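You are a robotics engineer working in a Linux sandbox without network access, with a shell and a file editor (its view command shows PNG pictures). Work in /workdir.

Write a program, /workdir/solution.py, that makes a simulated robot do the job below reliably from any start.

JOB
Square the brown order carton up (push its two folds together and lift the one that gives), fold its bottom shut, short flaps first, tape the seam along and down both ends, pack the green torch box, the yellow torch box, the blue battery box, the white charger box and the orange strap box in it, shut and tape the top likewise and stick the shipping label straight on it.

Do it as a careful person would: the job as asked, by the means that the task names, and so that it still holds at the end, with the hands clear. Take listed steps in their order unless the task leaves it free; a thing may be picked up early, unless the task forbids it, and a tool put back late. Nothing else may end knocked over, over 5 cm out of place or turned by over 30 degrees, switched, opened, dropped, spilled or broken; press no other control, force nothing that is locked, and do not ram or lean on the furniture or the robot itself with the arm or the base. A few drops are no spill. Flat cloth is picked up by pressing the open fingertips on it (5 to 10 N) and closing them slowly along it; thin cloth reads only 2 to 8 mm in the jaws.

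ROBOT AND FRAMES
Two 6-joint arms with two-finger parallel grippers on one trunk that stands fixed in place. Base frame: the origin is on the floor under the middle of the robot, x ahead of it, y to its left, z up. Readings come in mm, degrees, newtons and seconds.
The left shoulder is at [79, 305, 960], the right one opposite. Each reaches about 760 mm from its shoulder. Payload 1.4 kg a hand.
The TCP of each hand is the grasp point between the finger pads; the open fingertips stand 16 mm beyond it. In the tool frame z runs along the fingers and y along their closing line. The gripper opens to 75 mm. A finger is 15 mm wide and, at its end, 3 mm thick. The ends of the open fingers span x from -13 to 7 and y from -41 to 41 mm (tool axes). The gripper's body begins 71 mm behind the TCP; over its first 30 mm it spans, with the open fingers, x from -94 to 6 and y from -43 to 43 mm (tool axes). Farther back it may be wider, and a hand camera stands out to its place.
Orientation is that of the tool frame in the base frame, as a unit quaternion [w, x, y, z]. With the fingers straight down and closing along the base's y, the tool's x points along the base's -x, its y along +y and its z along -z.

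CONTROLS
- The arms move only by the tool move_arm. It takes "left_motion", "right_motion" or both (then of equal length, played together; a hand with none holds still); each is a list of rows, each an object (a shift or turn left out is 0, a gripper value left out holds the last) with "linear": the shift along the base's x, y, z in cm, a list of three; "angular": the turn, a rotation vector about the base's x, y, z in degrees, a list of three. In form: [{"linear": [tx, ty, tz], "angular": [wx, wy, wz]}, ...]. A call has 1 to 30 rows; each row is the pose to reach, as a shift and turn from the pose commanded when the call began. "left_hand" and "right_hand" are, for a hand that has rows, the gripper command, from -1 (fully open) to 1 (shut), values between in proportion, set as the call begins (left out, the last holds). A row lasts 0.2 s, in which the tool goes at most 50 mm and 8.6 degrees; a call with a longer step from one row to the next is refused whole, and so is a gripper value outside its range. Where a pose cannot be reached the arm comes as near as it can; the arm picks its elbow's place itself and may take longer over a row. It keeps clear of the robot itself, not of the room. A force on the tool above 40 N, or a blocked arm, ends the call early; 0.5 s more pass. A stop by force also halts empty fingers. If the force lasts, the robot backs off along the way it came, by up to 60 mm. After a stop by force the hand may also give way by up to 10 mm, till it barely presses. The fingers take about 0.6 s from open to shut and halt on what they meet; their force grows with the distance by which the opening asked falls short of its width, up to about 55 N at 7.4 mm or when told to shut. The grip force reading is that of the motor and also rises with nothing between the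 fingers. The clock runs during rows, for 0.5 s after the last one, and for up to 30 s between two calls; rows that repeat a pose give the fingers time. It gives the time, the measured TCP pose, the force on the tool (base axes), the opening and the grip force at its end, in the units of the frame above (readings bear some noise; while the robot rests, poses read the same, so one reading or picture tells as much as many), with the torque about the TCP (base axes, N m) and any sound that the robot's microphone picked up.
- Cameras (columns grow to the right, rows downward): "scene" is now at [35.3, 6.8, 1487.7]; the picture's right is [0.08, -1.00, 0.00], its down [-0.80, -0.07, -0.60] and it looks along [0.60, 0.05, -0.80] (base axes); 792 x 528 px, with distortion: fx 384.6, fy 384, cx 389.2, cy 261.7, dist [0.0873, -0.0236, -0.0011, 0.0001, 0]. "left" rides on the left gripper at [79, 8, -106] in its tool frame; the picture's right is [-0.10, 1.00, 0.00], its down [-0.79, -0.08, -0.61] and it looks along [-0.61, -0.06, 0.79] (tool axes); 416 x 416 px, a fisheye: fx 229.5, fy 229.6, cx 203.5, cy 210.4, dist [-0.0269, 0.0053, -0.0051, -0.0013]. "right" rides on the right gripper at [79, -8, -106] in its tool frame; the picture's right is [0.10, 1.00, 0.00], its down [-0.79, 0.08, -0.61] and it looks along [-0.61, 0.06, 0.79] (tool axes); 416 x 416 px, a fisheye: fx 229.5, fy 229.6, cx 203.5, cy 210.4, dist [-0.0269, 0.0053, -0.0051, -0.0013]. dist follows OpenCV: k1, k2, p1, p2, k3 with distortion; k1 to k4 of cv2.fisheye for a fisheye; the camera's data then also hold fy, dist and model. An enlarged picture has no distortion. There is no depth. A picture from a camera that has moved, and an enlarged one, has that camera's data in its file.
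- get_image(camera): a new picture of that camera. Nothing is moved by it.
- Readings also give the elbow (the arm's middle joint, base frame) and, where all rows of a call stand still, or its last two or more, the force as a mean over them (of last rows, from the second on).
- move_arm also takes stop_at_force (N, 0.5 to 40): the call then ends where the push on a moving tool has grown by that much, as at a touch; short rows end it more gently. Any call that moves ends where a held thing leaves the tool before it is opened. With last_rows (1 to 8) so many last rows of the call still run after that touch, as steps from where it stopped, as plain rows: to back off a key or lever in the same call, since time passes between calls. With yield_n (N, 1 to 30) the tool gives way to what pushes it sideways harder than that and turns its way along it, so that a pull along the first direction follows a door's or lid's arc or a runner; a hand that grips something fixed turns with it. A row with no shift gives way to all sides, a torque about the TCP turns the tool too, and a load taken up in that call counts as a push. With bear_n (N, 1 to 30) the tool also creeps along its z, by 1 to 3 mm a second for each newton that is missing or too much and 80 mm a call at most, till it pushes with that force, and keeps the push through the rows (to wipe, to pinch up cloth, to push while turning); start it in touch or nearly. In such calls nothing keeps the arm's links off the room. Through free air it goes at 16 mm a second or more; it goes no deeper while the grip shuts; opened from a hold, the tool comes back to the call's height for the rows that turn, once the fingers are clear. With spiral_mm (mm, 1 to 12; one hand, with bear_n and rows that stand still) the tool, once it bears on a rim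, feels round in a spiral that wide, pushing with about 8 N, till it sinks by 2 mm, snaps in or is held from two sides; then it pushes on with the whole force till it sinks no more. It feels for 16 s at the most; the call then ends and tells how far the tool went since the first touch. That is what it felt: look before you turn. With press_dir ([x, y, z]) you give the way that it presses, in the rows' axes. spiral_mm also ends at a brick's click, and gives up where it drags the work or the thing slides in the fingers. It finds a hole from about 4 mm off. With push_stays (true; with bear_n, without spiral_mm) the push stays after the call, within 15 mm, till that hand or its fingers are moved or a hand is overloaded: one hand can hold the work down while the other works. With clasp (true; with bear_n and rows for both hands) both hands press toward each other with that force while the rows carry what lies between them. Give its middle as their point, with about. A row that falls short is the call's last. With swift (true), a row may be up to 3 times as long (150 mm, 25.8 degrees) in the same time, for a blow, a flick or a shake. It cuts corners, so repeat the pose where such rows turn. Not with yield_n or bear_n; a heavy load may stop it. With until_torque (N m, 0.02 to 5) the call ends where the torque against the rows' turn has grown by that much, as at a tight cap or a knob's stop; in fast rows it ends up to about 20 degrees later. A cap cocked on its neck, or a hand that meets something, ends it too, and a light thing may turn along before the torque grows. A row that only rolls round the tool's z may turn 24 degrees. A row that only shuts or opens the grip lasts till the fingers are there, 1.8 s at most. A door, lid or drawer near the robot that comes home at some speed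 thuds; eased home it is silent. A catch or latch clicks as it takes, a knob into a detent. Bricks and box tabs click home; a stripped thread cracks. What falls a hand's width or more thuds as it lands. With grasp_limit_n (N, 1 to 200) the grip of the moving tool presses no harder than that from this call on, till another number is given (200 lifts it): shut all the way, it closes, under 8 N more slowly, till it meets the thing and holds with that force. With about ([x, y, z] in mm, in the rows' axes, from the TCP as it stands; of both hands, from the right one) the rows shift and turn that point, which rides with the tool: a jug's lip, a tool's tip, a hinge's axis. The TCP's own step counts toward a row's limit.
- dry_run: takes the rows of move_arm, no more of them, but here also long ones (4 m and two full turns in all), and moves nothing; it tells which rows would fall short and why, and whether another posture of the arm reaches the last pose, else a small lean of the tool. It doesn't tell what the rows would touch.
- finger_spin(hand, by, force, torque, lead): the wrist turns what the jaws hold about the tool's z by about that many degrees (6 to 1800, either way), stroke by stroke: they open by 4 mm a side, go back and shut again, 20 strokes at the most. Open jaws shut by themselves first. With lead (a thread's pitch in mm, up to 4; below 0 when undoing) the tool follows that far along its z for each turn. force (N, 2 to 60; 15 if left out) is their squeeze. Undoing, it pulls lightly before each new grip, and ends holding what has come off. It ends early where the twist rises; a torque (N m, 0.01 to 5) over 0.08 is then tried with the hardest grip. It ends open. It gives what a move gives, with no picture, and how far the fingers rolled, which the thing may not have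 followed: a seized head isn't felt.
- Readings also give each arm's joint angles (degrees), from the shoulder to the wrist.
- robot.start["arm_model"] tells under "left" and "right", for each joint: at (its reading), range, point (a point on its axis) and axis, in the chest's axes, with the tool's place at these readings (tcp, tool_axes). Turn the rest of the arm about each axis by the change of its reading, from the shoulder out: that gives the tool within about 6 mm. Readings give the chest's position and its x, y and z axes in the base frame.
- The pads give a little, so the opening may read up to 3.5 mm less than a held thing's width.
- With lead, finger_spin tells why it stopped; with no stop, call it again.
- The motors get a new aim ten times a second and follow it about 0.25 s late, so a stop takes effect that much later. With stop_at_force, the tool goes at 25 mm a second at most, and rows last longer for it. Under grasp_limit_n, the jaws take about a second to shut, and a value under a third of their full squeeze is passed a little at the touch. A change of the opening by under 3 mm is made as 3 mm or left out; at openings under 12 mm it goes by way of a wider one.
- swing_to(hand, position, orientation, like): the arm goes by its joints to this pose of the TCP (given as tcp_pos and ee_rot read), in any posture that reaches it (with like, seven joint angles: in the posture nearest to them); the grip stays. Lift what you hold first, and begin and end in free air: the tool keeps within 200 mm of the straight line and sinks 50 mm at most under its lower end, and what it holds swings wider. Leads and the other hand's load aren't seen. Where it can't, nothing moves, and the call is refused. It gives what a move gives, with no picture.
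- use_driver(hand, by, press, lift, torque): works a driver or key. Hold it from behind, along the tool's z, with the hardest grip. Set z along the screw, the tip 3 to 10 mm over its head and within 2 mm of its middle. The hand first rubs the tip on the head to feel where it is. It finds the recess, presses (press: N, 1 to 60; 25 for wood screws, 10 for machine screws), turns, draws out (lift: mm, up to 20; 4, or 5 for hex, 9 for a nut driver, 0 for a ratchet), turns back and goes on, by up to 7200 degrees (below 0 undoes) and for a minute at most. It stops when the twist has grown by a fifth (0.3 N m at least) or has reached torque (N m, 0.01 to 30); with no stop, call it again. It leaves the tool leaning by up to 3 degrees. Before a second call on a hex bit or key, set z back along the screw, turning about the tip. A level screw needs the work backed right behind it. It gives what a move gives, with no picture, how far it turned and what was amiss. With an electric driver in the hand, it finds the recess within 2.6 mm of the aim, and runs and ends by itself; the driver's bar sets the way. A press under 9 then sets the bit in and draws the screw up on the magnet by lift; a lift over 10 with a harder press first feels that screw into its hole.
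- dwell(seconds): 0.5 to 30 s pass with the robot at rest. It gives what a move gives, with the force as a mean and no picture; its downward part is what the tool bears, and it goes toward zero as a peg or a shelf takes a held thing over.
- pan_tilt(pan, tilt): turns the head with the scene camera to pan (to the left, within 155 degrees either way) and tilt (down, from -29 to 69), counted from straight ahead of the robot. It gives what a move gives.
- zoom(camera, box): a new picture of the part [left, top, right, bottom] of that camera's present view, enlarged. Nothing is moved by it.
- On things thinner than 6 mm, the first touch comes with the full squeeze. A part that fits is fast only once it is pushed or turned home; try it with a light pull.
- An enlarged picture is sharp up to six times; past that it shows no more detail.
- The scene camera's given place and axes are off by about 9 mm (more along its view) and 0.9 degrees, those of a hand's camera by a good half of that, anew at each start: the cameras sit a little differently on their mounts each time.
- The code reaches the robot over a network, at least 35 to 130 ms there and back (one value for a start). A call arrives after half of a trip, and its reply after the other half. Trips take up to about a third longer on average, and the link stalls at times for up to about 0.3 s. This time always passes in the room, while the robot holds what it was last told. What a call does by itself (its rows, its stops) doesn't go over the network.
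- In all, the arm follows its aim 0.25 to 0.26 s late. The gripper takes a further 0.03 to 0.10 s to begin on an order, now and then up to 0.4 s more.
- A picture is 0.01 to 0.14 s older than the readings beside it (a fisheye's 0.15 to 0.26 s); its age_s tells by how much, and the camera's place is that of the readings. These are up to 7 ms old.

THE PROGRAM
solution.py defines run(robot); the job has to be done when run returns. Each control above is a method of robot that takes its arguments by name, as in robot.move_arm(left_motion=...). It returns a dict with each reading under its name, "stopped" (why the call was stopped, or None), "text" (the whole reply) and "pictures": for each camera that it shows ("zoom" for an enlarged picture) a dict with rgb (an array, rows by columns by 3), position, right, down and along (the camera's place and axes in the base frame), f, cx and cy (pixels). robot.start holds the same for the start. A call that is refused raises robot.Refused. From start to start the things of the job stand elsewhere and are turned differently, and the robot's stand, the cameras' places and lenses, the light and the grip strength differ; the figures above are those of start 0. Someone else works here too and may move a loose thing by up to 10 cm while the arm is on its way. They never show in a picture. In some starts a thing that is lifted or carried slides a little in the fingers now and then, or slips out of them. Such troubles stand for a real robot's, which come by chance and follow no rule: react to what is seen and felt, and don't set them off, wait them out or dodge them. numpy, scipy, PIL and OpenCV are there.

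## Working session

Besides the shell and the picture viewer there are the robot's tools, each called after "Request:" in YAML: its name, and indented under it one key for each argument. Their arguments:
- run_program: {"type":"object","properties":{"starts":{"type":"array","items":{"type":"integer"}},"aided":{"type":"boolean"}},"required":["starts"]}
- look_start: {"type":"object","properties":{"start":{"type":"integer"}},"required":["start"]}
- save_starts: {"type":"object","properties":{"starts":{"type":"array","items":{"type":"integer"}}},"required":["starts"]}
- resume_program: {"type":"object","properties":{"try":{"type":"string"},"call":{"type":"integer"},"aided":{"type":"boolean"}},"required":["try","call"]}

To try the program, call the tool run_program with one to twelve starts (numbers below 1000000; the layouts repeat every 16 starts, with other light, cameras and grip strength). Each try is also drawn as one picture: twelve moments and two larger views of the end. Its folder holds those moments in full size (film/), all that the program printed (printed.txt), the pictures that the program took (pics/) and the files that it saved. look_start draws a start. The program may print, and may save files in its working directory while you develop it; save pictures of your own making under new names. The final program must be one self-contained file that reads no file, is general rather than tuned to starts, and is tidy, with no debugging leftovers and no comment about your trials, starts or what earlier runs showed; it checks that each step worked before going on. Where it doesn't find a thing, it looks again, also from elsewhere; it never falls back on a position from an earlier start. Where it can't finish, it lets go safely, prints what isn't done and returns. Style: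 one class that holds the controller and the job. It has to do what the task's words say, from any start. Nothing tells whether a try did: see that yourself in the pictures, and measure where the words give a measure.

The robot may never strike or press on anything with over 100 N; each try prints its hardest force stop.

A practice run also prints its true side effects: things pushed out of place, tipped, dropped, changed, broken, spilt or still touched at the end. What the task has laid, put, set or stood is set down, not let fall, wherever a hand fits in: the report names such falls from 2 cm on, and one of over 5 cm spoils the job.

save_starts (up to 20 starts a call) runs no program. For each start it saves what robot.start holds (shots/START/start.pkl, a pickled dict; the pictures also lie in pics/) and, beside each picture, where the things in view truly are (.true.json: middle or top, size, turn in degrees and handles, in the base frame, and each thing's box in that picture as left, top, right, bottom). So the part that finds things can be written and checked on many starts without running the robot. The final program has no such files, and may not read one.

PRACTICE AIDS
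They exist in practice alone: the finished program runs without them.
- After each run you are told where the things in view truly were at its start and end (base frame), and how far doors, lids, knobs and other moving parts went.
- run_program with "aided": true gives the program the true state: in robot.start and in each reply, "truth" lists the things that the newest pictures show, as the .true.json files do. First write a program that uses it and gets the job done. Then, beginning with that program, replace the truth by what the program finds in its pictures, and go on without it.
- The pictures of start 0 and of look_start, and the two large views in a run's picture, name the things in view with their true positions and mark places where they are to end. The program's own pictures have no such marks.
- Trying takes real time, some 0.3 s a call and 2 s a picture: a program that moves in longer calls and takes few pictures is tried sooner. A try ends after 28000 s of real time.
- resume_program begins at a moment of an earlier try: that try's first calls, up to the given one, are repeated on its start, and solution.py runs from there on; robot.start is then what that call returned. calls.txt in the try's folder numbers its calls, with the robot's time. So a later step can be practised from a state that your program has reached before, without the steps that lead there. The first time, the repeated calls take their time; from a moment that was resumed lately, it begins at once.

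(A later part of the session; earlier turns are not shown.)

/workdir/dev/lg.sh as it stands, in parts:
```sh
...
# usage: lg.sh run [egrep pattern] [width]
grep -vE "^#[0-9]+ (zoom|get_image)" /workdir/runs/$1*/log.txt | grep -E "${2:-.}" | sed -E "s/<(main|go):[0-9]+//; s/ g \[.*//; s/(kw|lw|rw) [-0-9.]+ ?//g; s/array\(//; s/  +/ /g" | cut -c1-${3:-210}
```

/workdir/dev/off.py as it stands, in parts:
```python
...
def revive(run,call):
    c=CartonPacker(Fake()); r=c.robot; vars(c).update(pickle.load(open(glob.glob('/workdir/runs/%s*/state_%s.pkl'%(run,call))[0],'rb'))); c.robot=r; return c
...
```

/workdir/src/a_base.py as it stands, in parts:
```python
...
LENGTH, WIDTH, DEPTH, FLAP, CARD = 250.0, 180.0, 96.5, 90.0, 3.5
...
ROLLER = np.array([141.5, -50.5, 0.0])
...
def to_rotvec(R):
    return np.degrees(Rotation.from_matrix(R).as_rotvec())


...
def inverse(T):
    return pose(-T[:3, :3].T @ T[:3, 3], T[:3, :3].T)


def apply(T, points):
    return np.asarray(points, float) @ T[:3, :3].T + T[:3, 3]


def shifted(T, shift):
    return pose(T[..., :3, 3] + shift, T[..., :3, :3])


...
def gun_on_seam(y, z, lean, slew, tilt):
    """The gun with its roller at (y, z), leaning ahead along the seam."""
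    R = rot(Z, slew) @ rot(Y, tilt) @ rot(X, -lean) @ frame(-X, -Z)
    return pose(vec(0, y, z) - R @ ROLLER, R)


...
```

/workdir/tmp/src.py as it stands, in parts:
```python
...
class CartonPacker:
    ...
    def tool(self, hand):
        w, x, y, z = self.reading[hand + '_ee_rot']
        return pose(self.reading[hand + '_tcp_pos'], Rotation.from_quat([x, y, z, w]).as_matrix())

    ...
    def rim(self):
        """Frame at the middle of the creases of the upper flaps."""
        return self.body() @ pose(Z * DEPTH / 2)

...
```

```bash
cd /workdir && for r in 101_start1 101_start3 077; do echo == $r; sed -n '/STEP 6/,/STEP 7/p' runs/$r*/log.txt | grep -E "roll|peek|see_carton|tape_seam:[0-9]+ l|fold" | sed -E "s/<(main|go):[0-9]+//; s/ q \[.*//; s/  +/ /g" | cut -c1-230; done; grep -E "fold_flaps" runs/101_start0/log.txt | tail -5 | cut -c1-200
```

```text
== 101_start1
#126 see_carton [431. 0.9 -1.6] 90.0 ('err', array([ 3.5, -0.9, -0.8]), 0.4, 0)
#128 roll:1399<tape_seam:1404 r p [ 430.9 -203.8 1065.4] lag [-7.7 23.1 54.9] F [ 0.3 -5.7 -4. ] w 21.8
#129 ! roll:1399<tape_seam:1405 ['heard: rip']
#129 roll:1399<tape_seam:1405 r p [ 433.2 -194.2 1110.7] lag [-5.5 13.3 45.4] F [-0.9 -3.6 -4.6] w 21.8
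#130 roll:1399<tape_seam:1406 r p [ 444. -70. 1069.9] lag [-5.3 63.1 42.4] F [ -0.5 -13.2 -0.9] w 22.3
#132 travel:758<tape_seam:1410 l p [ 355.5 439.1 1329.7] lag [-0.3 -1.4 1.3] F [0. 0. 1.8] w 0.0
#134 roll:1399<tape_seam:1411 r p [ 410.4 225.8 1094.2] lag [-15.7 31.2 -24. ] F [-0.1 -7.6 3.6] w 21.8
#135 travel:758<tape_seam:1412 l p [381.8 3.7 970.8] lag [-0.9 0.9 -1.7] F [ 2.8 -2.8 0.2] w 0.0
#137 roll:1399<tape_seam:1414 r p [ 404.3 264.1 1112.5] lag [-10.9 30.8 -42. ] F [-0.3 -2.8 5.7] w 21.8
#138 roll:1399<tape_seam:1415 r p [ 417.1 247.6 1094.2] lag [ -6.6 18.9 -38.7] F [ 0.1 -2.8 3.9] w 21.8
#139 roll:1399<tape_seam:1416 r p [ 416.9 242. 1091.5] lag [ -5.8 26.4 -79. ] F [-1.5 -7.7 9.5] w 21.8
#140 roll:1399<tape_seam:1417 r p [ 411.3 265.8 1103.3] lag [-17.2 37.9 -65.9] F [-0.3 -7.1 9.4] w 22.0
#142 travel:758<tape_seam:1419 l p [ 356.9 438.9 1328.8] lag [-1.7 -1.3 2.1] F [-0.7 -1.4 -1.5] w 5.9
#143 roll:1399<tape_seam:1420 r p [ 436.7 -11.5 1165.4] lag [-5.3 -4. 31.3] F [ 0.6 1.9 -3.9] w 21.8
== 101_start3
#124 see_carton [438.2 -0.6 -2.4] 90.0 ('err', array([ 4.7, -0.4, -0.8]), -0.4, 0)
#126 roll:1399<tape_seam:1404 r p [ 435.9 -207.3 1066.2] lag [-8.4 23.7 55.1] F [ 0.1 -5.8 -3.5] w 21.8
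#127 ! roll:1399<tape_seam:1405 ['heard: rip']
#127 roll:1399<tape_seam:1405 r p [ 437.1 -198.2 1113.1] lag [-4.9 14.3 44.1] F [-0.4 -2.9 -3.9] w 21.8
#128 roll:1399<tape_seam:1406 r p [ 449.4 -71.1 1070.1] lag [-3.5 61.2 43.2] F [ -2.1 -12.3 0.2] w 22.5
#130 travel:758<tape_seam:1410 l p [ 355.9 438.8 1326.7] lag [-0.7 -1.1 4.4] F [-0.7 -0.2 -0.6] w 0.0
#132 roll:1399<tape_seam:1411 r p [ 416.4 230. 1087.4] lag [-16.5 30.4 -21.3] F [ 0.5 -6.1 2.6] w 21.8
#133 travel:758<tape_seam:1412 l p [391.6 -3.9 973. ] lag [-3. -0.2 -3.7] F [ 0.8 -0.4 0.6] w 0.0
#135 roll:1399<tape_seam:1414 r p [ 410.1 269.7 1108.4] lag [-11. 28.3 -41.3] F [-0.4 -1.3 5.8] w 21.8
#136 roll:1399<tape_seam:1415 r p [ 422.8 251.6 1092.3] lag [ -6.1 17.3 -40.3] F [ 0.2 -2.5 4.3] w 21.8
#137 roll:1399<tape_seam:1416 r p [ 422. 246.2 1089.4] lag [ -4.7 24.6 -80.3] F [-0.6 -7.7 9.6] w 21.8
#138 roll:1399<tape_seam:1417 r p [ 419.5 267.3 1096.4] lag [-19.8 39.7 -62.4] F [-1. -6.7 6.6] w 22.1
#140 travel:758<tape_seam:1419 l p [ 355.1 437.3 1333.1] lag [ 0.1 0.3 -2.1] F [ 1.9 -0.6 3.6] w 6.1
#141 roll:1399<tape_seam:1420 r p [ 442.5 -15.2 1170.7] lag [-4.1 -2.4 28. ] F [ 1.1 1.1 -3.8] w 21.8
== 077
#125 see_carton [445.5 -2.2 1.2] 90.0 None
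#128 roll:1270<tape_seam:1275 r p [ 455.4 -206.6 1063.1] lag [-9. 27.7 56. ] F [-0.4 -5.3 -3.6] w 21.8
#129 zoom close_up:722<peek:1357 (([348.0, -4.0, 879.0], -89.0, 91), 'kbf 90.3 kw 90.4 fbf 90.3 lbf 90 ltf 0 lw 89.6 rbf 90')
#129 peek roll:1270<tape_seam:1275 (([348.0, -4.0, 879.0], -89.0, 91), 'kbf 90.3 kw 90.4 fbf 90.3 lbf 90 ltf 0 lw 89.6 rbf 90') gun err [1.9 3.1 0.7] roller [ 0.4 -136.5 -47.3] 92.0 90 0
#130 ! roll:1270<tape_seam:1276 ['heard: rip, rip']
#130 roll:1270<tape_seam:1276 r p [ 453.8 -183. 1122.8] lag [-3. 2.3 33.3] F [-1.7 -0.1 -3.5] w 21.8
#131 zoom close_up:722<peek:1357 (([348.0, -4.0, 879.0], -89.0, 91), 'kbf 90.3 kw 90.4 fbf 90.3 lbf 90 ltf 0 lw 89.6 rbf 90')
#131 peek roll:1270<tape_seam:1276 (([348.0, -4.0, 879.0], -89.0, 91), 'kbf 90.3 kw 90.4 fbf 90.3 lbf 90 ltf 0 lw 89.6 rbf 90') gun err [ 2. 0.4 -0.7] roller [ -5.7 -110.2 13.6] 96.0 90 2
#132 ! roll:1270<tape_seam:1277 ['heard: rip, rip, rip']
#132 roll:1270<tape_seam:1277 r p [ 453.4 -14.7 1131.8] lag [ 0.4 5.3 -24.9] F [ 0. -1.1 3.7] w 21.8
#133 zoom close_up:722<peek:1357 (([348.0, -4.0, 879.0], -89.0, 91), 'kbf 90.3 ktf 12.4 kw 90.4 fbf 90.3 lbf 90 ltf 0 lw 89.6')
#133 peek roll:1270<tape_seam:1277 (([348.0, -4.0, 879.0], -89.0, 91), 'kbf 90.3 ktf 12.4 kw 90.4 fbf 90.3 lbf 90 ltf 0 lw 89.6') gun err [-0.2 1. -1.6] roller [ 0.2 15.6 11.3] -96.0 90 5
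#135 zoom close_up:722<peek:1357 (([348.0, -4.0, 879.0], -89.0, 91), 'kbf 90.2 ktf 12.3 kw 90.4 fbf 90.3 lbf 90 ltf 0 lw 89.6')
#135 peek tape_seam:1280 (([348.0, -4.0, 879.0], -89.0, 91), 'kbf 90.2 ktf 12.3 kw 90.4 fbf 90.3 lbf 90 ltf 0 lw 89.6') gun err [-0.3 1.1 -1.4] roller [ 0.1 15.7 11.5] -98.0 90 5
#136 travel:684<tape_seam:1281 l p [ 356.1 438.2 1330.3] lag [-0.9 -0.5 0.7] F [ 0.3 -0.2 0.5] w 0.0
#137 ! roll:1270<tape_seam:1282 ['heard: rip, rip, rip']
#138 ! roll:1270<tape_seam:1282 ['heard: rip']
#138 roll:1270<tape_seam:1282 r p [ 404.6 257.1 1059.3] lag [-1.5 2.8 1.1] F [-1.2 -1.9 0.2] w 21.8
#139 zoom close_up:722<peek:1357 (([345.0, -4.0, 879.0], -89.0, 90), 'kbf 90.2 kw 90.4 fbf 90.3 lbf 90 ltf 0 lw 89.6 rbf 90')
#139 peek roll:1270<tape_seam:1282 (([345.0, -4.0, 879.0], -89.0, 90), 'kbf 90.2 kw 90.4 fbf 90.3 lbf 90 ltf 0 lw 89.6 rbf 90') gun err [-2.7 -0.3 4.6] roller [ -0. 106.1 16.6] -74.0 94 9
#140 travel:684<tape_seam:1283 l p [387.3 -0.5 971. ] lag [-0.6 0.4 -1.8] F [ 0.9 -0.6 0.5] w 0.0
#142 zoom close_up:722<peek:1357 (([345.0, -4.0, 879.0], -89.0, 90), 'kbf 90.1 kw 90.4 fbf 90.2 lbf 90 lw 89.6 rbf 90 rw 89.6')
#142 peek tape_seam:1284 (([345.0, -4.0, 879.0], -89.0, 90), 'kbf 90.1 kw 90.4 fbf 90.2 lbf 90 lw 89.6 rbf 90 rw 89.6') gun err [-2.9 0.2 3.5] roller [ -0.1 106.9 16.2] -74.0 94 10
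#143 roll:1270<tape_seam:1285 r p [ 402.3 298.1 1027.8] lag [-2.3 -0.6 34.3] F [-0.5 0.4 -3.6] w 21.8
#144 zoom close_up:722<peek:1357 (([345.0, -4.0, 879.0], -89.0, 90), 'kbf 90.1 kw 90.4 fbf 90.2 lbf 90 lw 89.6 rbf 90 rw 89.6')
#144 peek roll:1270<tape_seam:1285 (([345.0, -4.0, 879.0], -89.0, 90), 'kbf 90.1 kw 90.4 fbf 90.2 lbf 90 lw 89.6 rbf 90 rw 89.6') gun err [-2.2 -0.1 7.6] roller [ 0.7 148.8 -16.5] -74.0 94 10
#145 ! roll:1270<tape_seam:1286 ['heard: rip']
#145 roll:1270<tape_seam:1286 r p [ 404.6 290.1 1020.9] lag [ 14.4 -22.9 26.4] F [ 0.3 6.7 -4.7] w 21.8
#146 zoom close_up:722<peek:1357 (([345.0, -5.0, 879.0], -90.0, 90), 'kbf 90.1 kw 90.4 fbf 90.2 lbf 90 lw 89.6 rbf 90 rw 89.6')
#146 peek roll:1270<tape_seam:1286 (([345.0, -5.0, 879.0], -90.0, 90), 'kbf 90.1 kw 90.4 fbf 90.2 lbf 90 lw 89.6 rbf 90 rw 89.6') gun err [ 0. -3.4 6.7] roller [ -0.2 137.8 -20.4] -74.0 94 11
#147 ! roll:1270<tape_seam:1287 ['heard: rip']
#147 roll:1270<tape_seam:1287 r p [404.4 288.6 991. ] lag [ 15.1 -20. 13.9] F [-0.1 3.8 -3. ] w 21.8
#148 zoom close_up:722<peek:1357 (([345.0, -5.0, 879.0], -90.0, 90), 'kbf 90.1 kw 90.4 fbf 90.2 lbf 90 lw 89.6 rbf 90 rw 89.6')
#148 peek roll:1270<tape_seam:1287 (([345.0, -5.0, 879.0], -90.0, 90), 'kbf 90.1 kw 90.4 fbf 90.2 lbf 90 lw 89.6 rbf 90 rw 89.6') gun err [-0.2 -2.8 6.1] roller [ -0. 137.8 -52.1] -74.0 95 12
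#149 roll:1270<tape_seam:1288 r p [403.8 304.6 996.6] lag [-3.6 1.6 32.8] F [-1. -2.2 -3.4] w 21.8
#150 zoom close_up:722<peek:1357 (([345.0, -5.0, 879.0], -90.0, 90), 'kbf 90 kw 90.4 fbf 90.2 lbf 90 lw 89.6 rbf 90 rw 89.6')
#150 peek roll:1270<tape_seam:1288 (([345.0, -5.0, 879.0], -90.0, 90), 'kbf 90 kw 90.4 fbf 90.2 lbf 90 lw 89.6 rbf 90 rw 89.6') gun err [-3.1 1.4 7.5] roller [ 2. 154.9 -47.2] -74.0 95 12
#152 zoom close_up:722<peek:1357 (([346.0, -5.0, 879.0], -90.0, 90), 'kbf 90 kw 90.4 fbf 90.2 lbf 90 lw 89.6 rbf 90 rw 89.6')
#152 peek tape_seam:1289 (([346.0, -5.0, 879.0], -90.0, 90), 'kbf 90 kw 90.4 fbf 90.2 lbf 90 lw 89.6 rbf 90 rw 89.6') gun err [-3.2 0.5 7.5] roller [ 1.9 155. -47.2] -74.0 95 12
#153 travel:684<tape_seam:1290 l p [ 356.5 438. 1331.3] lag [-1.3 -0.4 -0.4] F [-0.6 0. -1.2] w 6.0
#154 ! roll:1270<tape_seam:1291 ['heard: snap']
#154 roll:1270<tape_seam:1291 r p [ 451.1 -12.1 1168. ] lag [-5. -3.1 31.2] F [ 0.4 0.9 -4.5] w 21.8
#155 zoom close_up:722<peek:1357 (([346.0, -5.0, 879.0], -90.0, 90), 'kbf 90 ktf 6.4 kw 90.4 fbf 90.2 ftf 2.6 lbf 90 lw 89.6')
#155 peek roll:1270<tape_seam:1291 (([346.0, -5.0, 879.0], -90.0, 90), 'kbf 90 ktf 6.4 kw 90.4 fbf 90.2 ftf 2.6 lbf 90 lw 89.6') gun err [ 1.4 -1.8 0.2] roller [ 2.1 1.7 45.7] -79.0 91 12
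#106 fold_flaps:1274<main:1815 l p [358.   92.3 958.4] lag [-1.  -0.3  0.7] F [-1.6 -0.1  0.2] w 57.3 q [ 12   0 136  -5  24 -33]
#107 fold_flaps:1276<main:1815 l p [ 381.2   73.1 1012.6] lag [ 0.6 -0.4 -0.5] F [-3.4 -0.5 -1.7] w 57.3 q [ 20   8  97  49  40 -58]
#108 fold_flaps:1277<main:1815 l p [ 387.4   71.9 1011.1] lag [ 1.   0.6 -1. ] F [ 4.  -0.1  0.5] w 40.3 q [ 20  11  95  51  41 -59]
#115 fold_flaps:1279<main:1815 l p [436.4  77.  939.5] lag [-29.4  31.5 -59.1] F [-1. -1. 14.] w 40.3 q [ 19  24  90  46  45 -62]
#116 fold_flaps:1281<main:1815 r p [ 461.6 -104.4 1016.5] lag [-0.3 -0.5  2.9] F [0.5 0.7 0.2] w 0.0 q [ 15  30  63  72  47 -69]
```

```bash
cd /workdir && sed -n '/def tape_seam/,/def close_end/p' runs/077*/solution.py; sed -n '/STEP 13/,/STEP 14/p' runs/094*/log.txt | grep -E "roll|peek" | grep -v zoom | sed -E "s/<(main|go):[0-9]+//; s/ q \[.*//; s/  +/ /g" | cut -c1-250 | head -14; cat dev/off.py
```

```text
    def tape_seam(self):
        """Up the right end, along the seam and down the left end. It begins with the left hand holding the flaps."""
        self.take_gun(HIGH_SLANT if self.lower == OPEN else LOW_SLANT)
        self.see_carton()
        top = shifted(self.rim(), CARD / 2 * Z)
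        attitude, pin = self.plan_far_end(top)
        end = LENGTH / 2 + CARD + ROLLER_RADIUS

        def roll(*stages, step=8):
            self.go(right=[self.rolling(top, *stage) for stage in stages], step=step, turn=4, rest=2)

        upright = (-10, 0, 0 if self.lower == OPEN else 5)
        self.travel(right=self.rolling(top, -end - 50, -50, upright), step=28)
        self.sounds = []
        roll((-end, -53, upright), (-end, -53, upright, (6, 0)))
        roll((-end, -23, upright, (6, 0)), (-end, -3, upright, (6, 0)), (-137, 7, upright, (4, -1)), (-127, 12, upright, (3, -2)))
        roll((-115, 12, (-8, 0, 0), (2, -4)), (-90, 12, (-5, 0, 0), (2, -6)), (-50, 12, (0, 0, 0), (2, -7)), (25, 12, (0, 0, 0), (0, -7)))

        T = self.tool('left')
        self.go(left=[T, shifted(T, (0, 10, 25)), shifted(T, (0, 60, 55))], step=14, grip={'left': 46})
        self.travel(left=ALOFT, grip={'left': 0})
        roll((70, 12, 0.35 * attitude, (0, -6)), (110, 12, attitude, (0, -5)))
        self.travel(left=shifted(pin, 30 * Z))
        self.go(left=[pin, loaded('left', pin, (-8 * Z, pin[:3, 3]))], step=8, rest=2)
        roll((138, 12, attitude, (0, -4)), (150, 10, attitude, (0, -1)), (152, -5, attitude), (148, -22, attitude))
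        roll((142, -22, attitude, (-5, 0)))
        roll((142, -62, attitude, (-5, 0)))
        roll((end + 15, -55, attitude))
        self.go(left=[pin, shifted(pin, 30 * Z)], step=12, grip={'left': 6})
        self.travel(left=ALOFT)
        roll((end + 25, -20, attitude), (end + 25, 35, attitude), (end - 40, 55, 0.6 * attitude), (0, 40, 0.1 * attitude), step=20)
        self.lay_gun(self.poses['gun'])
        self.park()

    def close_end(self):
#387 ! roll:1378<tape_seam:1383 ['heard: rip, snap, rip']
#387 roll:1378<tape_seam:1383 r p [ 472.8 -199.9 973. ] lag [ 0.3 33.9 57.6] F [ 0.5 -5. -5.3] w 21.8
#388 peek roll:1378<tape_seam:1383 (([534.0, 5.0, 790.0], -89.0, 90), 'ktf 90.3 kw 90.4 fbf 90 ftf 90.3 lbf 89.7 ltf 90 lw 89.6') gun err [1.7 4.1 0.8] roller [ 1.9 -135.7 -47.3] 120.0 85 2 g [ 62.5 -20.4 775. ] y0 t0 y [-61.5 -10.4 775. ] y0 t0 b [ 
#389 ! roll:1378<tape_seam:1384 ['heard: snap, rip, rip']
#389 roll:1378<tape_seam:1384 r p [ 470.4 -175.5 1033.2] lag [ 2.4 4. 34.9] F [ 0.3 -0.5 -4. ] w 21.8
#390 peek roll:1378<tape_seam:1384 (([534.0, 5.0, 790.0], -89.0, 90), 'ktf 90.3 kw 90.4 fbf 90 ftf 90.3 lbf 89.7 ltf 90 lw 89.6') gun err [ 1.9 1.6 -0.1] roller [ -5.4 -107. 15.2] 121.0 84 4 g [ 62.5 -20.4 775. ] y0 t0 y [-61.5 -10.4 775. ] y0 t0 b [
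#391 ! roll:1378<tape_seam:1385 ['heard: rip, rip, rip']
#391 roll:1378<tape_seam:1385 r p [ 452.2 -8.8 1043.9] lag [ -1.6 1.6 -25. ] F [-0.5 -0.9 2.5] w 21.8
#392 peek roll:1378<tape_seam:1385 (([534.0, 5.0, 790.0], -89.0, 90), 'ktf 90.3 kw 90.4 fbf 90 ftf 90.3 lbf 89.7 ltf 90 lw 89.6') gun err [-1.1 2.3 -1. ] roller [-0.5 15.8 12.1] -99.0 90 7 g [ 62.5 -20.4 775. ] y0 t0 y [-61.5 -10.4 775. ] y0 t0 b [ 0
#395 ! roll:1378<tape_seam:1390 ['heard: rip, rip, rip']
#396 ! roll:1378<tape_seam:1390 ['heard: rip']
#396 roll:1378<tape_seam:1390 r p [396.4 259.6 972. ] lag [-2.8 3.1 1.3] F [-1.1 -2.4 1. ] w 21.8
#397 peek roll:1378<tape_seam:1390 (([534.0, 5.0, 790.0], -89.0, 90), 'ktf 90.2 kw 90.4 ftf 90.2 lbf 89.7 ltf 90 lw 89.6') gun err [-4.2 1.5 4.9] roller [ 0.4 106.6 16.1] -71.0 93 11 g [ 62.5 -20.4 775. ] y0 t0 y [-61.5 -10.4 775. ] y0 t0 b [ 0.5 -51
#400 ! roll:1378<tape_seam:1393 ['heard: rip']
"""offline helpers: exec(open('dev/off.py').read())"""
import sys,time,json,glob,pickle,os
sys.path.insert(0,'/workdir/dev'); import build
open('/workdir/tmp/src.py','w').write(build.source()); exec(compile(build.source(),'/workdir/tmp/src.py','exec')); np.set_printoptions(precision=1,suppress=True,linewidth=220)
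def load(path):
    c=json.load(open(path[:-4]+'.json')); c={k:(np.array(v) if isinstance(v,list) else v) for k,v in c.items()}
    c['rgb']=cv2.imread(path)[:,:,::-1].copy(); return c
def put(im,name='/workdir/tmp/s.png'): cv2.imwrite(name,np.ascontiguousarray(im[:,:,::-1]))
def quat(R): x,y,z,w=Rotation.from_matrix(R).as_quat(); return [w,x,y,z]
class Fake:
    """ideal arms; zooms are cut from one picture"""
    Refused=KeyError
    def __init__(s,view=None):
        s.view=view; s.T={h:forward(h,PARKED) for h in HANDS}; s.w={h:0 for h in HANDS}; s.t=0; s.hook=None; s.start=s.reply()
    def reply(s,**k):
        r=dict(stopped=None,text='',clock=s.t,**k)
        for h in HANDS: r.update({h+'_tcp_pos':s.T[h][:3,3].copy(),h+'_ee_rot':quat(s.T[h][:3,:3]),h+'_grip_width':s.w[h],h+'_ft_force':[0,0,0]})
        return r
    def move_arm(s,**k):
        A=dict(s.T); n=len(k.get('left_motion') or k.get('right_motion')); assert n<=30
        for h in HANDS:
            if h+'_hand' in k: s.w[h]=37.5*(1-k[h+'_hand'])
        for i in range(n):
            for h in HANDS:
                if h+'_motion' in k:
                    r=k[h+'_motion'][i]; T=pose(A[h][:3,3]+10*np.array(r['linear']),from_rotvec(r['angular'])@A[h][:3,:3])
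                    assert rows_between(s.T[h],T,50,8.6)<=1.0001; s.T[h]=T
            if s.hook: s.hook([h for h in HANDS if h+'_motion' in k])
        s.t+=n*.2+.5; return s.reply()
    def dwell(s,seconds): s.t+=seconds; return s.reply()
    def pan_tilt(s,**k): return s.reply()
    def get_image(s,camera): return s.reply(pictures={camera:s.view})
    def zoom(s,camera,box):
        v=s.view; k=792/(box[2]-box[0]); z={a:v[a] for a in('position','right','down','along')}; z.update(f=v['f']*k,cx=(v['cx']-box[0])*k,cy=(v['cy']-box[1])*k)
        u,w=np.meshgrid(np.arange(792.),np.arange(528.)); P=v['position']+100*(((u-z['cx'])/z['f'])[...,None]*v['right']+((w-z['cy'])/z['f'])[...,None]*v['down']+v['along'])
        uv=project(v,P).astype(np.float32); z['rgb']=cv2.remap(v['rgb'],uv[...,0],uv[...,1],cv2.INTER_CUBIC); return s.reply(pictures={'zoom':z})
def overlay(view,score,parts):
    im=view['rgb'].copy(); o=outline(view,parts)>127; im[cv2.morphologyEx(o.astype(np.uint8),cv2.MORPH_GRADIENT,np.ones((2,2)))>0]=(255,0,255)
    s=np.repeat((127+127*score).astype(np.uint8)[...,None],3,2); s[cv2.morphologyEx(o.astype(np.uint8),cv2.MORPH_GRADIENT,np.ones((2,2)))>0]=(255,0,0)
    return np.hstack([im,s])
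def revive(run,call):
    c=CartonPacker(Fake()); r=c.robot; vars(c).update(pickle.load(open(glob.glob('/workdir/runs/%s*/state_%s.pkl'%(run,call))[0],'rb'))); c.robot=r; return c
def pic(c,run,n):
    """the view as the program had it (zooms: needs calls made with the same head)"""
    f=glob.glob('/workdir/runs/%s*/pics/%03d_*.png'%(run,n))[0]; raw=load(f)
    if 'zoom' not in f: c.robot.view=raw; return c.overview()
    v=halved(remounted(raw,c.mount)); val=chroma(v); H,W=val.shape[:2]; u,w=np.meshgrid(np.arange(W*1.),np.arange(H*1.)); L,_=sampled(c.head,c.head['lights'],on_plane(v,np.stack([u,w],-1),760))
    un=c.unhidden(v); return dict(v,tones=tones(val,c.tint,L[...,1]+np.median((val[...,2]-L[...,0])[un>0])),unhidden=un,print=3 if v['f']<600 else 5)
```

```bash
cd /workdir && cat > tmp/r1.py <<'E'
exec(open('dev/off.py').read())
for run,calls in (('101_start0',range(128,145)),('101_start1',range(127,131)),('101_start3',range(125,129)),('077',(128,130,132)),('094',(387,389,391))):
    for n in calls:
        try: c=revive(run,n)
        except Exception as e: print(run,n,e); continue
        top=shifted(c.rim(),CARD/2*Z); G=c.tool('right')@inverse(c.gun_grip); A=c.aim['right']@inverse(c.gun_grip)
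        Gi=inverse(top)@G
        print(run,n,'roller',apply(Gi,ROLLER),'aim',apply(inverse(top)@A,ROLLER),'att',to_rotvec(Gi[:3,:3]@gun_on_seam(0,0,0,0,0)[:3,:3].T),'F',c.reading['right_ft_force'],'M',c.reading['right_moment'])
E
python3 tmp/r1.py
```

```text
101_start0 128 roller [   2.  -189.4  -45.6] aim [  23.8 -185.7   -4.6] att [10.2 -0.4  0.2] F [0.5, -0.2, -3.1] M [0.01, -0.02, 0.05]
101_start0 129 roller [   2.  -125.6  -44.3] aim [ 13.3 -80.7  19.1] att [12.6 -1.3  1.9] F [0.1, -5.7, -4.4] M [-0.75, 0.02, 0.0]
101_start0 130 roller [  -9.  -126.1   -0.6] aim [  7.8 -98.7  47.3] att [9.3 2.4 0.6] F [-1.2, -2.5, -5.0] M [-0.32, -0.09, 0.02]
101_start0 131 roller [ -38.  -111.9  -42.6] aim [-10.1   4.  -14.7] att [-24.2  12.9 -14.3] F [-0.7, -12.7, 0.5] M [-1.61, 0.02, 0.22]
101_start0 132 roller [-23.1 -21.  -40.2] aim [-10.1   4.  -14.7] att [-10.6   7.6  -3.2] F [-0.4, -3.3, -4.7] M [0.0, 0.0, -0.02]
101_start0 133 roller [-23.1 -20.3 -39.9] aim [-10.1   4.  -14.7] att [-10.5   7.6  -3.1] F [-1.4, -3.1, -3.7] M [-0.01, 0.01, 0.02]
101_start0 134 roller [-0.1 72.4 13.7] aim [-2.2 96.2 -3.4] att [-45.9  -6.    2.4] F [-1.1, -6.3, 2.2] M [-0.25, -0.03, -0.09]
101_start0 135 roller [ 5.  98.  38.6] aim [ -1.5 118.5   4.4] att [-56.  -10.7   3.8] F [0.2, -4.8, 4.8] M [-0.48, 0.04, -0.08]
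101_start0 136 roller [ 4.8 98.2 38.5] aim [ -1.5 118.5   4.4] att [-56.  -10.7   3.8] F [0.4, -4.8, 6.0] M [-0.5, 0.04, -0.06]
101_start0 137 roller [ 4.7 98.3 38.5] aim [ -1.5 118.5   4.4] att [-56.  -10.7   3.8] F [-0.2, -5.0, 5.1] M [-0.47, 0.06, -0.04]
101_start0 138 roller [ 12.8 142.6  59. ] aim [  5.9 152.7  11.7] att [-56.1 -16.5   3.5] F [1.4, 0.2, 7.3] M [-0.58, 0.01, -0.04]
101_start0 139 roller [ 2.6 95.9 52.4] aim [  1.1 107.7  12.3] att [-63.6 -10.1  -1.7] F [-0.5, -2.4, 5.9] M [-0.47, 0.03, -0.04]
101_start0 140 roller [ 7.  90.2 44.8] aim [  1.5 108.7 -29.3] att [-62.8 -11.4  -4.5] F [-0.4, -6.6, 11.4] M [-1.04, 0.17, -0.08]
101_start0 141 roller [ 21.6 145.4  58. ] aim [  6.2 161.4 -20.9] att [-56.2 -19.    1.5] F [-1.3, -5.5, 9.3] M [-0.91, -0.06, -0.09]
101_start0 142 roller [ 21.4 145.4  58.1] aim [  6.2 161.4 -20.9] att [-56.2 -19.    1.5] F [-0.1, -5.3, 9.7] M [-0.92, -0.06, -0.08]
101_start0 143 roller [ 18.8 155.7  57.4] aim [  6.2 161.4 -20.9] att [-55.3 -20.1   3. ] F [-0.5, -4.3, 9.9] M [-0.91, 0.01, 0.02]
101_start0 144 roller [ 2.2  3.2 43.3] aim [10.7 11.9 74.3] att [-5.4 -1.   1. ] F [1.1, 0.2, -3.9] M [0.12, -0.03, 0.0]
101_start1 127 roller [   3.7 -190.2  -46.4] aim [  22.9 -183.3   -5. ] att [10.1 -0.7  0.3] F [0.6, -0.6, -4.1] M [-0.01, -0.04, 0.02]
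101_start1 128 roller [   0.3 -130.8  -45.6] aim [ 12.9 -78.8  22.5] att [11.8 -0.9  1.7] F [0.3, -5.7, -4.0] M [-0.86, -0.05, 0.07]
101_start1 129 roller [  -6.4 -131.9   -3.8] aim [  7.3 -97.8  47.9] att [8.4 2.2 0.1] F [-0.9, -3.6, -4.6] M [-0.43, -0.07, 0.08]
101_start1 130 roller [ -36.7 -115.8  -43.1] aim [ -9.1   3.4 -13.9] att [-25.9  12.9 -13.9] F [-0.5, -13.2, -0.9] M [-1.63, 0.07, 0.33]
101_start3 125 roller [   4.6 -188.4  -46.7] aim [  22.8 -183.    -4.9] att [10.  -0.9  0.1] F [1.6, 0.1, -4.4] M [-0.01, -0.06, 0.03]
101_start3 126 roller [   2.  -132.1  -46.1] aim [ 12.5 -78.5  23.1] att [11.5 -1.1  1.2] F [0.1, -5.8, -3.5] M [-0.89, -0.05, 0.11]
101_start3 127 roller [  -6.7 -133.4   -2.6] aim [  7.2 -97.6  48.2] att [ 8.2  2.2 -0.1] F [-0.4, -2.9, -3.9] M [-0.51, -0.07, 0.09]
101_start3 128 roller [ -38.2 -116.6  -44. ] aim [ -9.2   3.3 -14.3] att [-26.5  13.  -13.8] F [-2.1, -12.3, 0.2] M [-1.7, 0.12, 0.34]
077 128 roller [   0.4 -136.5  -49.1] aim [ 13.2 -81.5  18. ] att [10.8 -0.6  0.9] F [-0.4, -5.3, -3.6] M [-0.97, 0.01, 0.04]
077 130 roller [  -5.7 -110.2   11.9] aim [  7.9 -99.   47.2] att [11.8  0.2  3.2] F [-1.7, -0.1, -3.5] M [0.02, -0.07, -0.02]
077 132 roller [ 0.2 15.6  9.6] aim [-10.6   4.3 -15.4] att [-1.2  0.4 -0.6] F [0.0, -1.1, 3.7] M [0.13, 0.12, 0.07]
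094 387 roller [   1.9 -135.7  -49.1] aim [ 24.1 -73.8  18.4] att [11.   4.4  0. ] F [0.5, -5.0, -5.3] M [-0.92, -0.11, 0.03]
094 389 roller [  -5.4 -107.    13.4] aim [ 14.6 -95.   48.5] att [12.5  5.3  2.7] F [0.3, -0.5, -4.0] M [0.03, -0.11, -0.03]
094 391 roller [-0.5 15.8 10.4] aim [-13.5   0.3 -14.7] att [-1.2  0.3 -0.7] F [-0.5, -0.9, 2.5] M [0.14, -0.06, 0.03]
```

```bash
cd /workdir && cat dev/ed.py && cat src/f_pack.py src/g_label.py
```

```text
import re,sys
def sub(path,old,new):
    p='/workdir/src/'+path; s=open(p).read(); assert s.count(old)==1,(s.count(old),old[:60]); open(p,'w').write(s.replace(old,new))
def redef(path,name,new):
    """replace a whole def (module level or method) by new text"""
    p='/workdir/src/'+path; s=open(p).read(); m=re.search(r'^( *)def %s\(.*?(?=^\1(?:def |class |# -|[A-Z_]+ = )|^(?:def |class |# -)|\Z)'%name,s,re.S|re.M); assert m,name
    tail='\n\n' if m.group(1) else '\n\n\n'
    open(p,'w').write(s[:m.start()]+(new.strip('\n')+tail if new else '')+s[m.end():])
    # ------------------------------------------------------------ packing

    def plan_grip(self, colour, B, offset, obstacles):
        """The most upright way to take a box at B: the tool's pose, its lean along the box and its opening. None if there is none."""
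        size = GOODS[colour]
        opening = min(FULL_OPENING, size[1] + 26)
        tilts = np.linspace(-1, 1, 9) * (20 if colour in TORCHES else 12)
        options = sorted(itertools.product((0, 180), (0, -7, 7, -14, 14), tilts), key=lambda option: abs(option[1]) + abs(option[2]))
        grips = np.array([B @ pose(R=rot(Z, flip)) @ box_grip(size, offset, lean, tilt) for flip, lean, tilt in options])
        rooms = [self.room('left', poses, obstacles, opening) + 6 for poses in (grips, grips @ pose(-55 * Z))]
        margins = [solve('left', poses)[1] for poses in (shifted(grips, -15 * Z), shifted(grips, 25 * Z) @ pose(-45 * Z))]
        for wanted in (4, 1):
            for T, (_, lean, _), room in zip(grips, options, np.min(rooms + margins, 0)):
                if room > wanted:
                    return T, lean, opening
        return None

    def shift_to_reach(self, colour, offset):
        B = self.poses[colour]
        inward = unit((LEFT_SHOULDER - B[:3, 3]) * (1, 1, 0))
        distances = (distance for distance in range(0, 150, 10) if self.plan_grip(colour, shifted(B, distance * inward), offset, []))
        return (next(distances, 150) + (15 if colour in TORCHES else 35)) * inward

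    def make_way(self, colour, shift):
        """Draw nearer the boxes that a box's shift would leave no room for a finger beside."""
        B, distance = self.poses[colour], np.linalg.norm(shift)
        shares = np.linspace(0, 1, int(distance / 4) + 2)
        swept = placed(shifted(B, shares[:, None] * shift), box_beads(GOODS[colour]))
        for other in TORCHES if colour in TORCHES else SMALL_GOODS:
            if other in self.solids and (self.poses[other] - B)[:3, 3] @ shift > 25 * distance:
                tight = gap_to_solids(swept, self.solids[other], floor=0) < 22
                if tight[:-2].any():
                    self.draw_nearer(other, (1.1 - shares[tight.argmax()]) * shift)

    def draw_nearer(self, colour, shift):
        """Hook the shut fingers behind a box and slide it toward the robot. A box out of their reach is drawn a little by its top."""
        self.make_way(colour, shift)
        self.see_box(colour)
        B, size, outward = self.poses[colour], np.array(GOODS[colour]), -unit(shift)
        edge = np.min(size[:2] / 2 / (np.abs(outward @ B[:3, :2]) + 1e-6))
        obstacles, options = self.obstacles(colour, 'order board'), []
        for beyond, slant, side in itertools.product((9, 5, 0, -5), range(20, 72, 4), (1, -1)):
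            tip = B[:3, 3] + (edge + beyond) * outward + (size[2] / 2 - max(0, beyond) / 2) * Z
            T = at_tip(tip, frame(outward * np.tan(np.radians(slant)) - Z, side * np.cross(Z, outward)))
            room = self.room('left', np.array([T, shifted(T, 30 * Z), shifted(T, shift / 3)]), obstacles, 0).min()
            options.append((min(room, 6) + beyond - 0.1 * slant - 99 * (room < -3), beyond, T, tip))
        merit, beyond, T, tip = max(options, key=lambda option: option[0])
        if merit < -50:
            raise RuntimeError(f'the {colour} box is out of reach')
        if beyond < 5:
            shift = -outward * min(np.linalg.norm(shift), size[1] * 0.6)
        self.travel(left=shifted(T, 30 * Z), grip={'left': 0})
        self.go(left=[T, loaded('left', T, (-3.5 * Z, tip))], step=10, rest=2)
        self.go(left=[loaded('left', shifted(T, share * shift), (-3.5 * Z - 2.5 * outward, tip + share * shift)) for share in (0, 1)], step=10)
        self.go(left=[shifted(T, shift + 5 * outward + height * Z) for height in (0, 50)], step=20)
        self.set_box(colour, shifted(B, shift))
        self.park('left')
        self.see_box(colour)

    def close_on(self, colour, T):
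        """Bring the open jaws down round a box and shut them. The height of a small box's grip is felt from what it lies on."""
        size, up = GOODS[colour], -T[:3, 2]
        if colour in TORCHES:
            if self.descend('left', T, 45 * up) > 16:
                return False
        else:
            rise = size[2] - 11 - self.opening['left'] / 2 * abs(T[2, 1])
            higher = self.descend('left', shifted(T, -rise * up), (rise + 35) * up, beyond=12)
            self.go(left=shifted(T, (higher + 2) * up), step=8, rest=2)
        self.grip('left', 0, rest=8, grasp_limit_n=BOX_SQUEEZE)
        return self.width('left') > min(size) - 6

    def take_box(self, colour, offset):
        """Returns the tool's lean along the box."""
        size, misses = GOODS[colour], 0
        for _ in range(10):
            view = self.see_box(colour)
            B = self.poses[colour]
            plan = self.plan_grip(colour, B, offset, self.obstacles(colour, 'order board', *(SMALL_GOODS if colour in TORCHES else ())))
            if plan is None:
                self.draw_nearer(colour, self.shift_to_reach(colour, offset))
                continue
            T, lean, opening = plan
            T = shifted(T, (0, 9, -9)[misses % 3] * B[:3, 1])
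            self.travel(left=T @ pose(-55 * Z), grip={'left': opening})
            if self.box_has_moved(colour, view):
                self.park('left')
                continue
            if self.close_on(colour, T):
                self.load['left'] = placed(inverse(box_grip(size, offset, lean)), box_beads(size))
                del self.solids[colour]
                self.go(left=[shifted(T, 15 * Z), shifted(T, 25 * Z) @ pose(-45 * Z)], step=15)
                return lean
            misses += 1
            self.grip('left', opening)
            self.go(left=T @ pose(-55 * Z))
            self.park('left')
        raise RuntimeError(f'the {colour} box could not be taken')

    def floor(self):
        """Frame in the middle of the upright carton's floor, with x along the carton and y toward the robot."""
        return level(*self.place, TABLE + 2 * CARD + 0.5) @ pose(R=rot(Z, 90))

    def entry(self, T):
        """The way down between the flaps, in the middle of the carton, toward the tool's pose T."""
        floor = self.floor()
        middle = shifted(T, -0.7 * floor[:3, 1] * (floor[:3, 1] @ (T - floor)[:3, 3]) - T[2, 3] * Z)
        return [within_reach('left', shifted(middle, height * Z), -floor[:3, 0]) for height in (1000, 960, 920, 885)]

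    def roomiest(self, poses):
        """Of the left tool's poses in the carton, the one that keeps the hand and wrist farthest from the flaps."""
        beads = self.beads('left', solve('left', np.array(poses))[0], 45)[:, UPPER_BEADS:]
        high = np.flatnonzero(beads[0, :, 2] > TABLE + DEPTH)
        return poses[gap_to_solids(beads[:, high], self.carton_at()).argmax()]

    def set_in(self, T, beyond, gap):
        """Set the left hand's box down in the carton with the tool at about T, and open the jaws by gap."""
        way, across = self.entry(T), self.floor()[:3, 1]
        self.travel(left=way[0], step=30)
        self.go(left=way[1:], step=20, rest=0)
        for shift in (0, 8, -8, 16, -16):
            if self.descend('left', shifted(T, shift * across), 72 * Z, beyond) < 12 + beyond:
                self.go(left=shifted(self.aim['left'], -0.6 * min(self.lag('left')[2] + 3, 0) * Z), step=8)
                self.load['left'] = None
                self.grip('left', self.width('left') + gap)
                if self.width('left') < self.opening['left'] - 1.2:
                    self.grip('left', self.width('left') - 2)
                return
        raise RuntimeError('something is in the way in the carton')

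    def push_to_wall(self, side):
        """Feel the top of the torch box just set in, and push it to its wall. Returns the frame of the lane beside it."""
        def fingers(y, z):
            return floor @ at_tip(vec(5, side * y, z), rot(X, -7 * (side < 0)) @ frame(-Z, X))

        floor, (_, width, height) = self.floor(), GOODS['green']
        outward = side * floor[:3, 1]
        self.go(left=shifted(self.aim['left'], 55 * Z), step=15, rest=0)
        self.grip('left', 0, rest=2)
        higher = self.descend('left', fingers(35, height), 28 * Z, beyond=12)
        if abs(higher) > 18:
            raise RuntimeError('the torch box does not lie flat in the carton')
        floor = shifted(floor, higher * Z)
        self.go(left=fingers(35, height + 20), step=15, rest=0)
        for y in (-8, 0, -16, 8):
            if self.descend('left', fingers(y, height - 22), 42 * Z) < 13:
                self.go(left=shifted(self.aim['left'], (40 - y) * outward), step=6, rest=2)
                face = outward @ (apply(self.tool('left'), (0, 0, 12)) - floor[:3, 3]) + 4
                self.go(left=shifted(self.aim['left'], -20 * outward), step=10, rest=0)
                return shifted(floor, outward * (face - (WIDTH - CARD) / 2 + width))
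        raise RuntimeError('the torch boxes lie askew')

    def pack_box(self, colour):
        """The torch boxes go along the walls, blue and white in the lane between them, and orange on top of blue."""
        size, lane = GOODS[colour], None
        side = 1 if colour in ('yellow', 'white') else -1
        lean = self.take_box(colour, 0 if colour in TORCHES else 18 * side)
        self.see_carton()
        if colour in TORCHES:
            hold = box_grip(size, 0, lean, -7 * (side < 0))
            self.set_in(self.roomiest([self.floor() @ pose((x, 35 * side, size[2] / 2)) @ hold for x in range(-25, 26, 5)]), 12, 12)
            self.packed.append(colour)
            lane = self.push_to_wall(side)
        else:
            # The fingers thicken upward, so they stop short of the floor in order not to wedge in the lane.
            height = {'blue': 36, 'white': 41, 'orange': 53}[colour]
            tcp = self.floor() @ self.middle_lane @ pose((23 * side, 0, height))
            self.set_in(self.roomiest([tcp @ pose(R=rot(Y, lean) @ frame(-Z, X)) for lean in range(-12, 13, 2)]), 0, 5)
            self.packed.append(colour)
        self.go(left=shifted(self.aim['left'], 55 * Z), step=15, rest=2)
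        if self.lag('left')[2] > 14:
            self.grip('left', max(0, self.width('left') - 6))
        self.go(left=self.entry(self.aim['left'])[::-1], step=25)
        self.park('left')
        self.see_carton()
        if lane is not None:
            self.middle_lane = inverse(self.floor()) @ lane

    def pack(self):
        for colour in GOODS:
            if colour not in self.packed:
                self.pack_box(colour)
        self.grip('left', 40, rest=1, grasp_limit_n=200)

    # ------------------------------------------------------------ the label

    def pinching(self, L, pitch, height=0.0):
        """The right hand's pose that has the near end of a label at L between its fingertips."""
        return L @ at_tip(vec(PINCH_DEPTH - LABEL_SIZE[0] / 2, 0, height), rot(Y, pitch) @ rot(X, 90) @ frame(X, -Z))

    def label_at(self, L, profile):
        """The pose near L at which a label with the given profile is seen, and how well it fits there."""
        def model(*place):
            return [label_parts(level(*place, L[2, 3]), profile)]

        view = self.close_up(L[:3, 3], 100)
        scores = [likeness(view, 'white')]
        place = fitted(view, scores, model, vec(*L[:2, 3], heading(L)), (5, 5, 3))
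        return level(*place, L[2, 3]), agreement(view, scores, model(*place))

    def take_label(self):
        for _ in range(4):
            self.see_label()
            L = self.poses['label']
            T, back = self.pinching(L, 28, 4), -L[:3, 0]
            self.travel(right=shifted(T, 50 * back), grip={'right': 28})
            self.see_label()
            if rows_between(L, self.poses['label'], 6, 4) > 1:
                continue
            self.go(right=shifted(T, 18 * back), step=10, rest=2)
            self.go(right=shifted(T, self.lag('right').clip(-8, 8)), step=8, rest=2)
            self.grip('right', 0, rest=6)
            self.go(right=[shifted(T, 12 * back + 8 * Z), shifted(T, 35 * back + 30 * Z), shifted(T, 50 * back + 100 * Z)], step=7, rest=3)
            if self.label_at(shifted(L, 50 * back + 40 * Z), HANGING)[1] > 0.4:
                self.load['right'] = strung(((0, 0, 30), (0, -12, 85), 38))
                return
            self.park('right')
        raise RuntimeError('the label could not be taken')

    def label_place(self):
        """Where the label belongs: lengthwise on the near flap, as the instruction card shows it."""
        return self.rim() @ pose((-45, 0, CARD / 2), rot(Z, 90))

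    def lay_label(self):
        """Let the label down on the carton, free end first, and line it up by sight before the fingers leave it."""
        self.see_carton()
        self.travel(right=self.pinching(self.label_place(), 22, 85), step=25)
        self.load['right'] = np.zeros((0, 4))  # still held, but no longer masked in pictures
        self.see_carton()
        goal = L = self.label_place()
        for _ in range(5):
            self.go(right=self.pinching(L, 22, 22), step=7, rest=3)
            seen, fit = self.label_at(goal, LANDING)
            if fit < 0.6:
                raise RuntimeError('the label is not where the fingers should hold it')
            if rows_between(seen, goal, 3, 0.7) < 1:
                break
            L = goal @ inverse(seen) @ L
        self.go(right=self.pinching(L, 22, 2), step=5, rest=2)
        self.load['right'] = None
        self.grip('right', 12)
        self.go(right=[shifted(self.pinching(L, 22, height), -back * L[:3, 0]) for back, height in ((30, 4), (60, 45))], step=6)

    def rub_label(self):
        """Press the label on in its middle, then rub all over it, line by line."""
        def finger(x, y, force, height=0.0, drag=0.0):
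            tip = apply(L, (x, y, height))
            return loaded('right', at_tip(tip, self.rim()[:3, :3] @ rot(X, 10) @ DOWN), (drag * L[:3, 0] - force * Z, tip))

        self.park('right')
        self.see_carton()
        L, fit = self.label_at(self.label_place(), FLAT)
        if fit < 0.6:
            raise RuntimeError('the label does not lie on the carton')
        self.travel(right=finger(0, 0, 0, 30), grip={'right': 0})
        for x in (0, 40, -40):
            self.go(right=[finger(x, 0, 0, 12), finger(x, 0, 0), finger(x, 0, 10)], step=8, rest=3)
            self.go(right=[finger(x, 0, 0), finger(x, 0, 0, 12)], step=15, rest=0)
        for y in (0, -15, 15, -29, 29):
            self.go(right=[finger(0, y, 0, 12), finger(0, y, 0), finger(0, y, 6)], step=10, rest=0)
            for side in (1, -1):
                self.go(right=finger(side * 58, y, 6, drag=side * 3.5), step=12)
            self.go(right=[finger(-58, y, 0), finger(-58, y, 0, 12)], step=15, rest=0)
        self.go(right=finger(-55, 0, 0, 50))
        self.park()
        self.see_carton()
        L, fit = self.label_at(self.label_place(), FLAT)
        if fit < 0.6 or rows_between(L, self.label_place(), 12, 3) > 1:
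            raise RuntimeError('the label is not straight')
```

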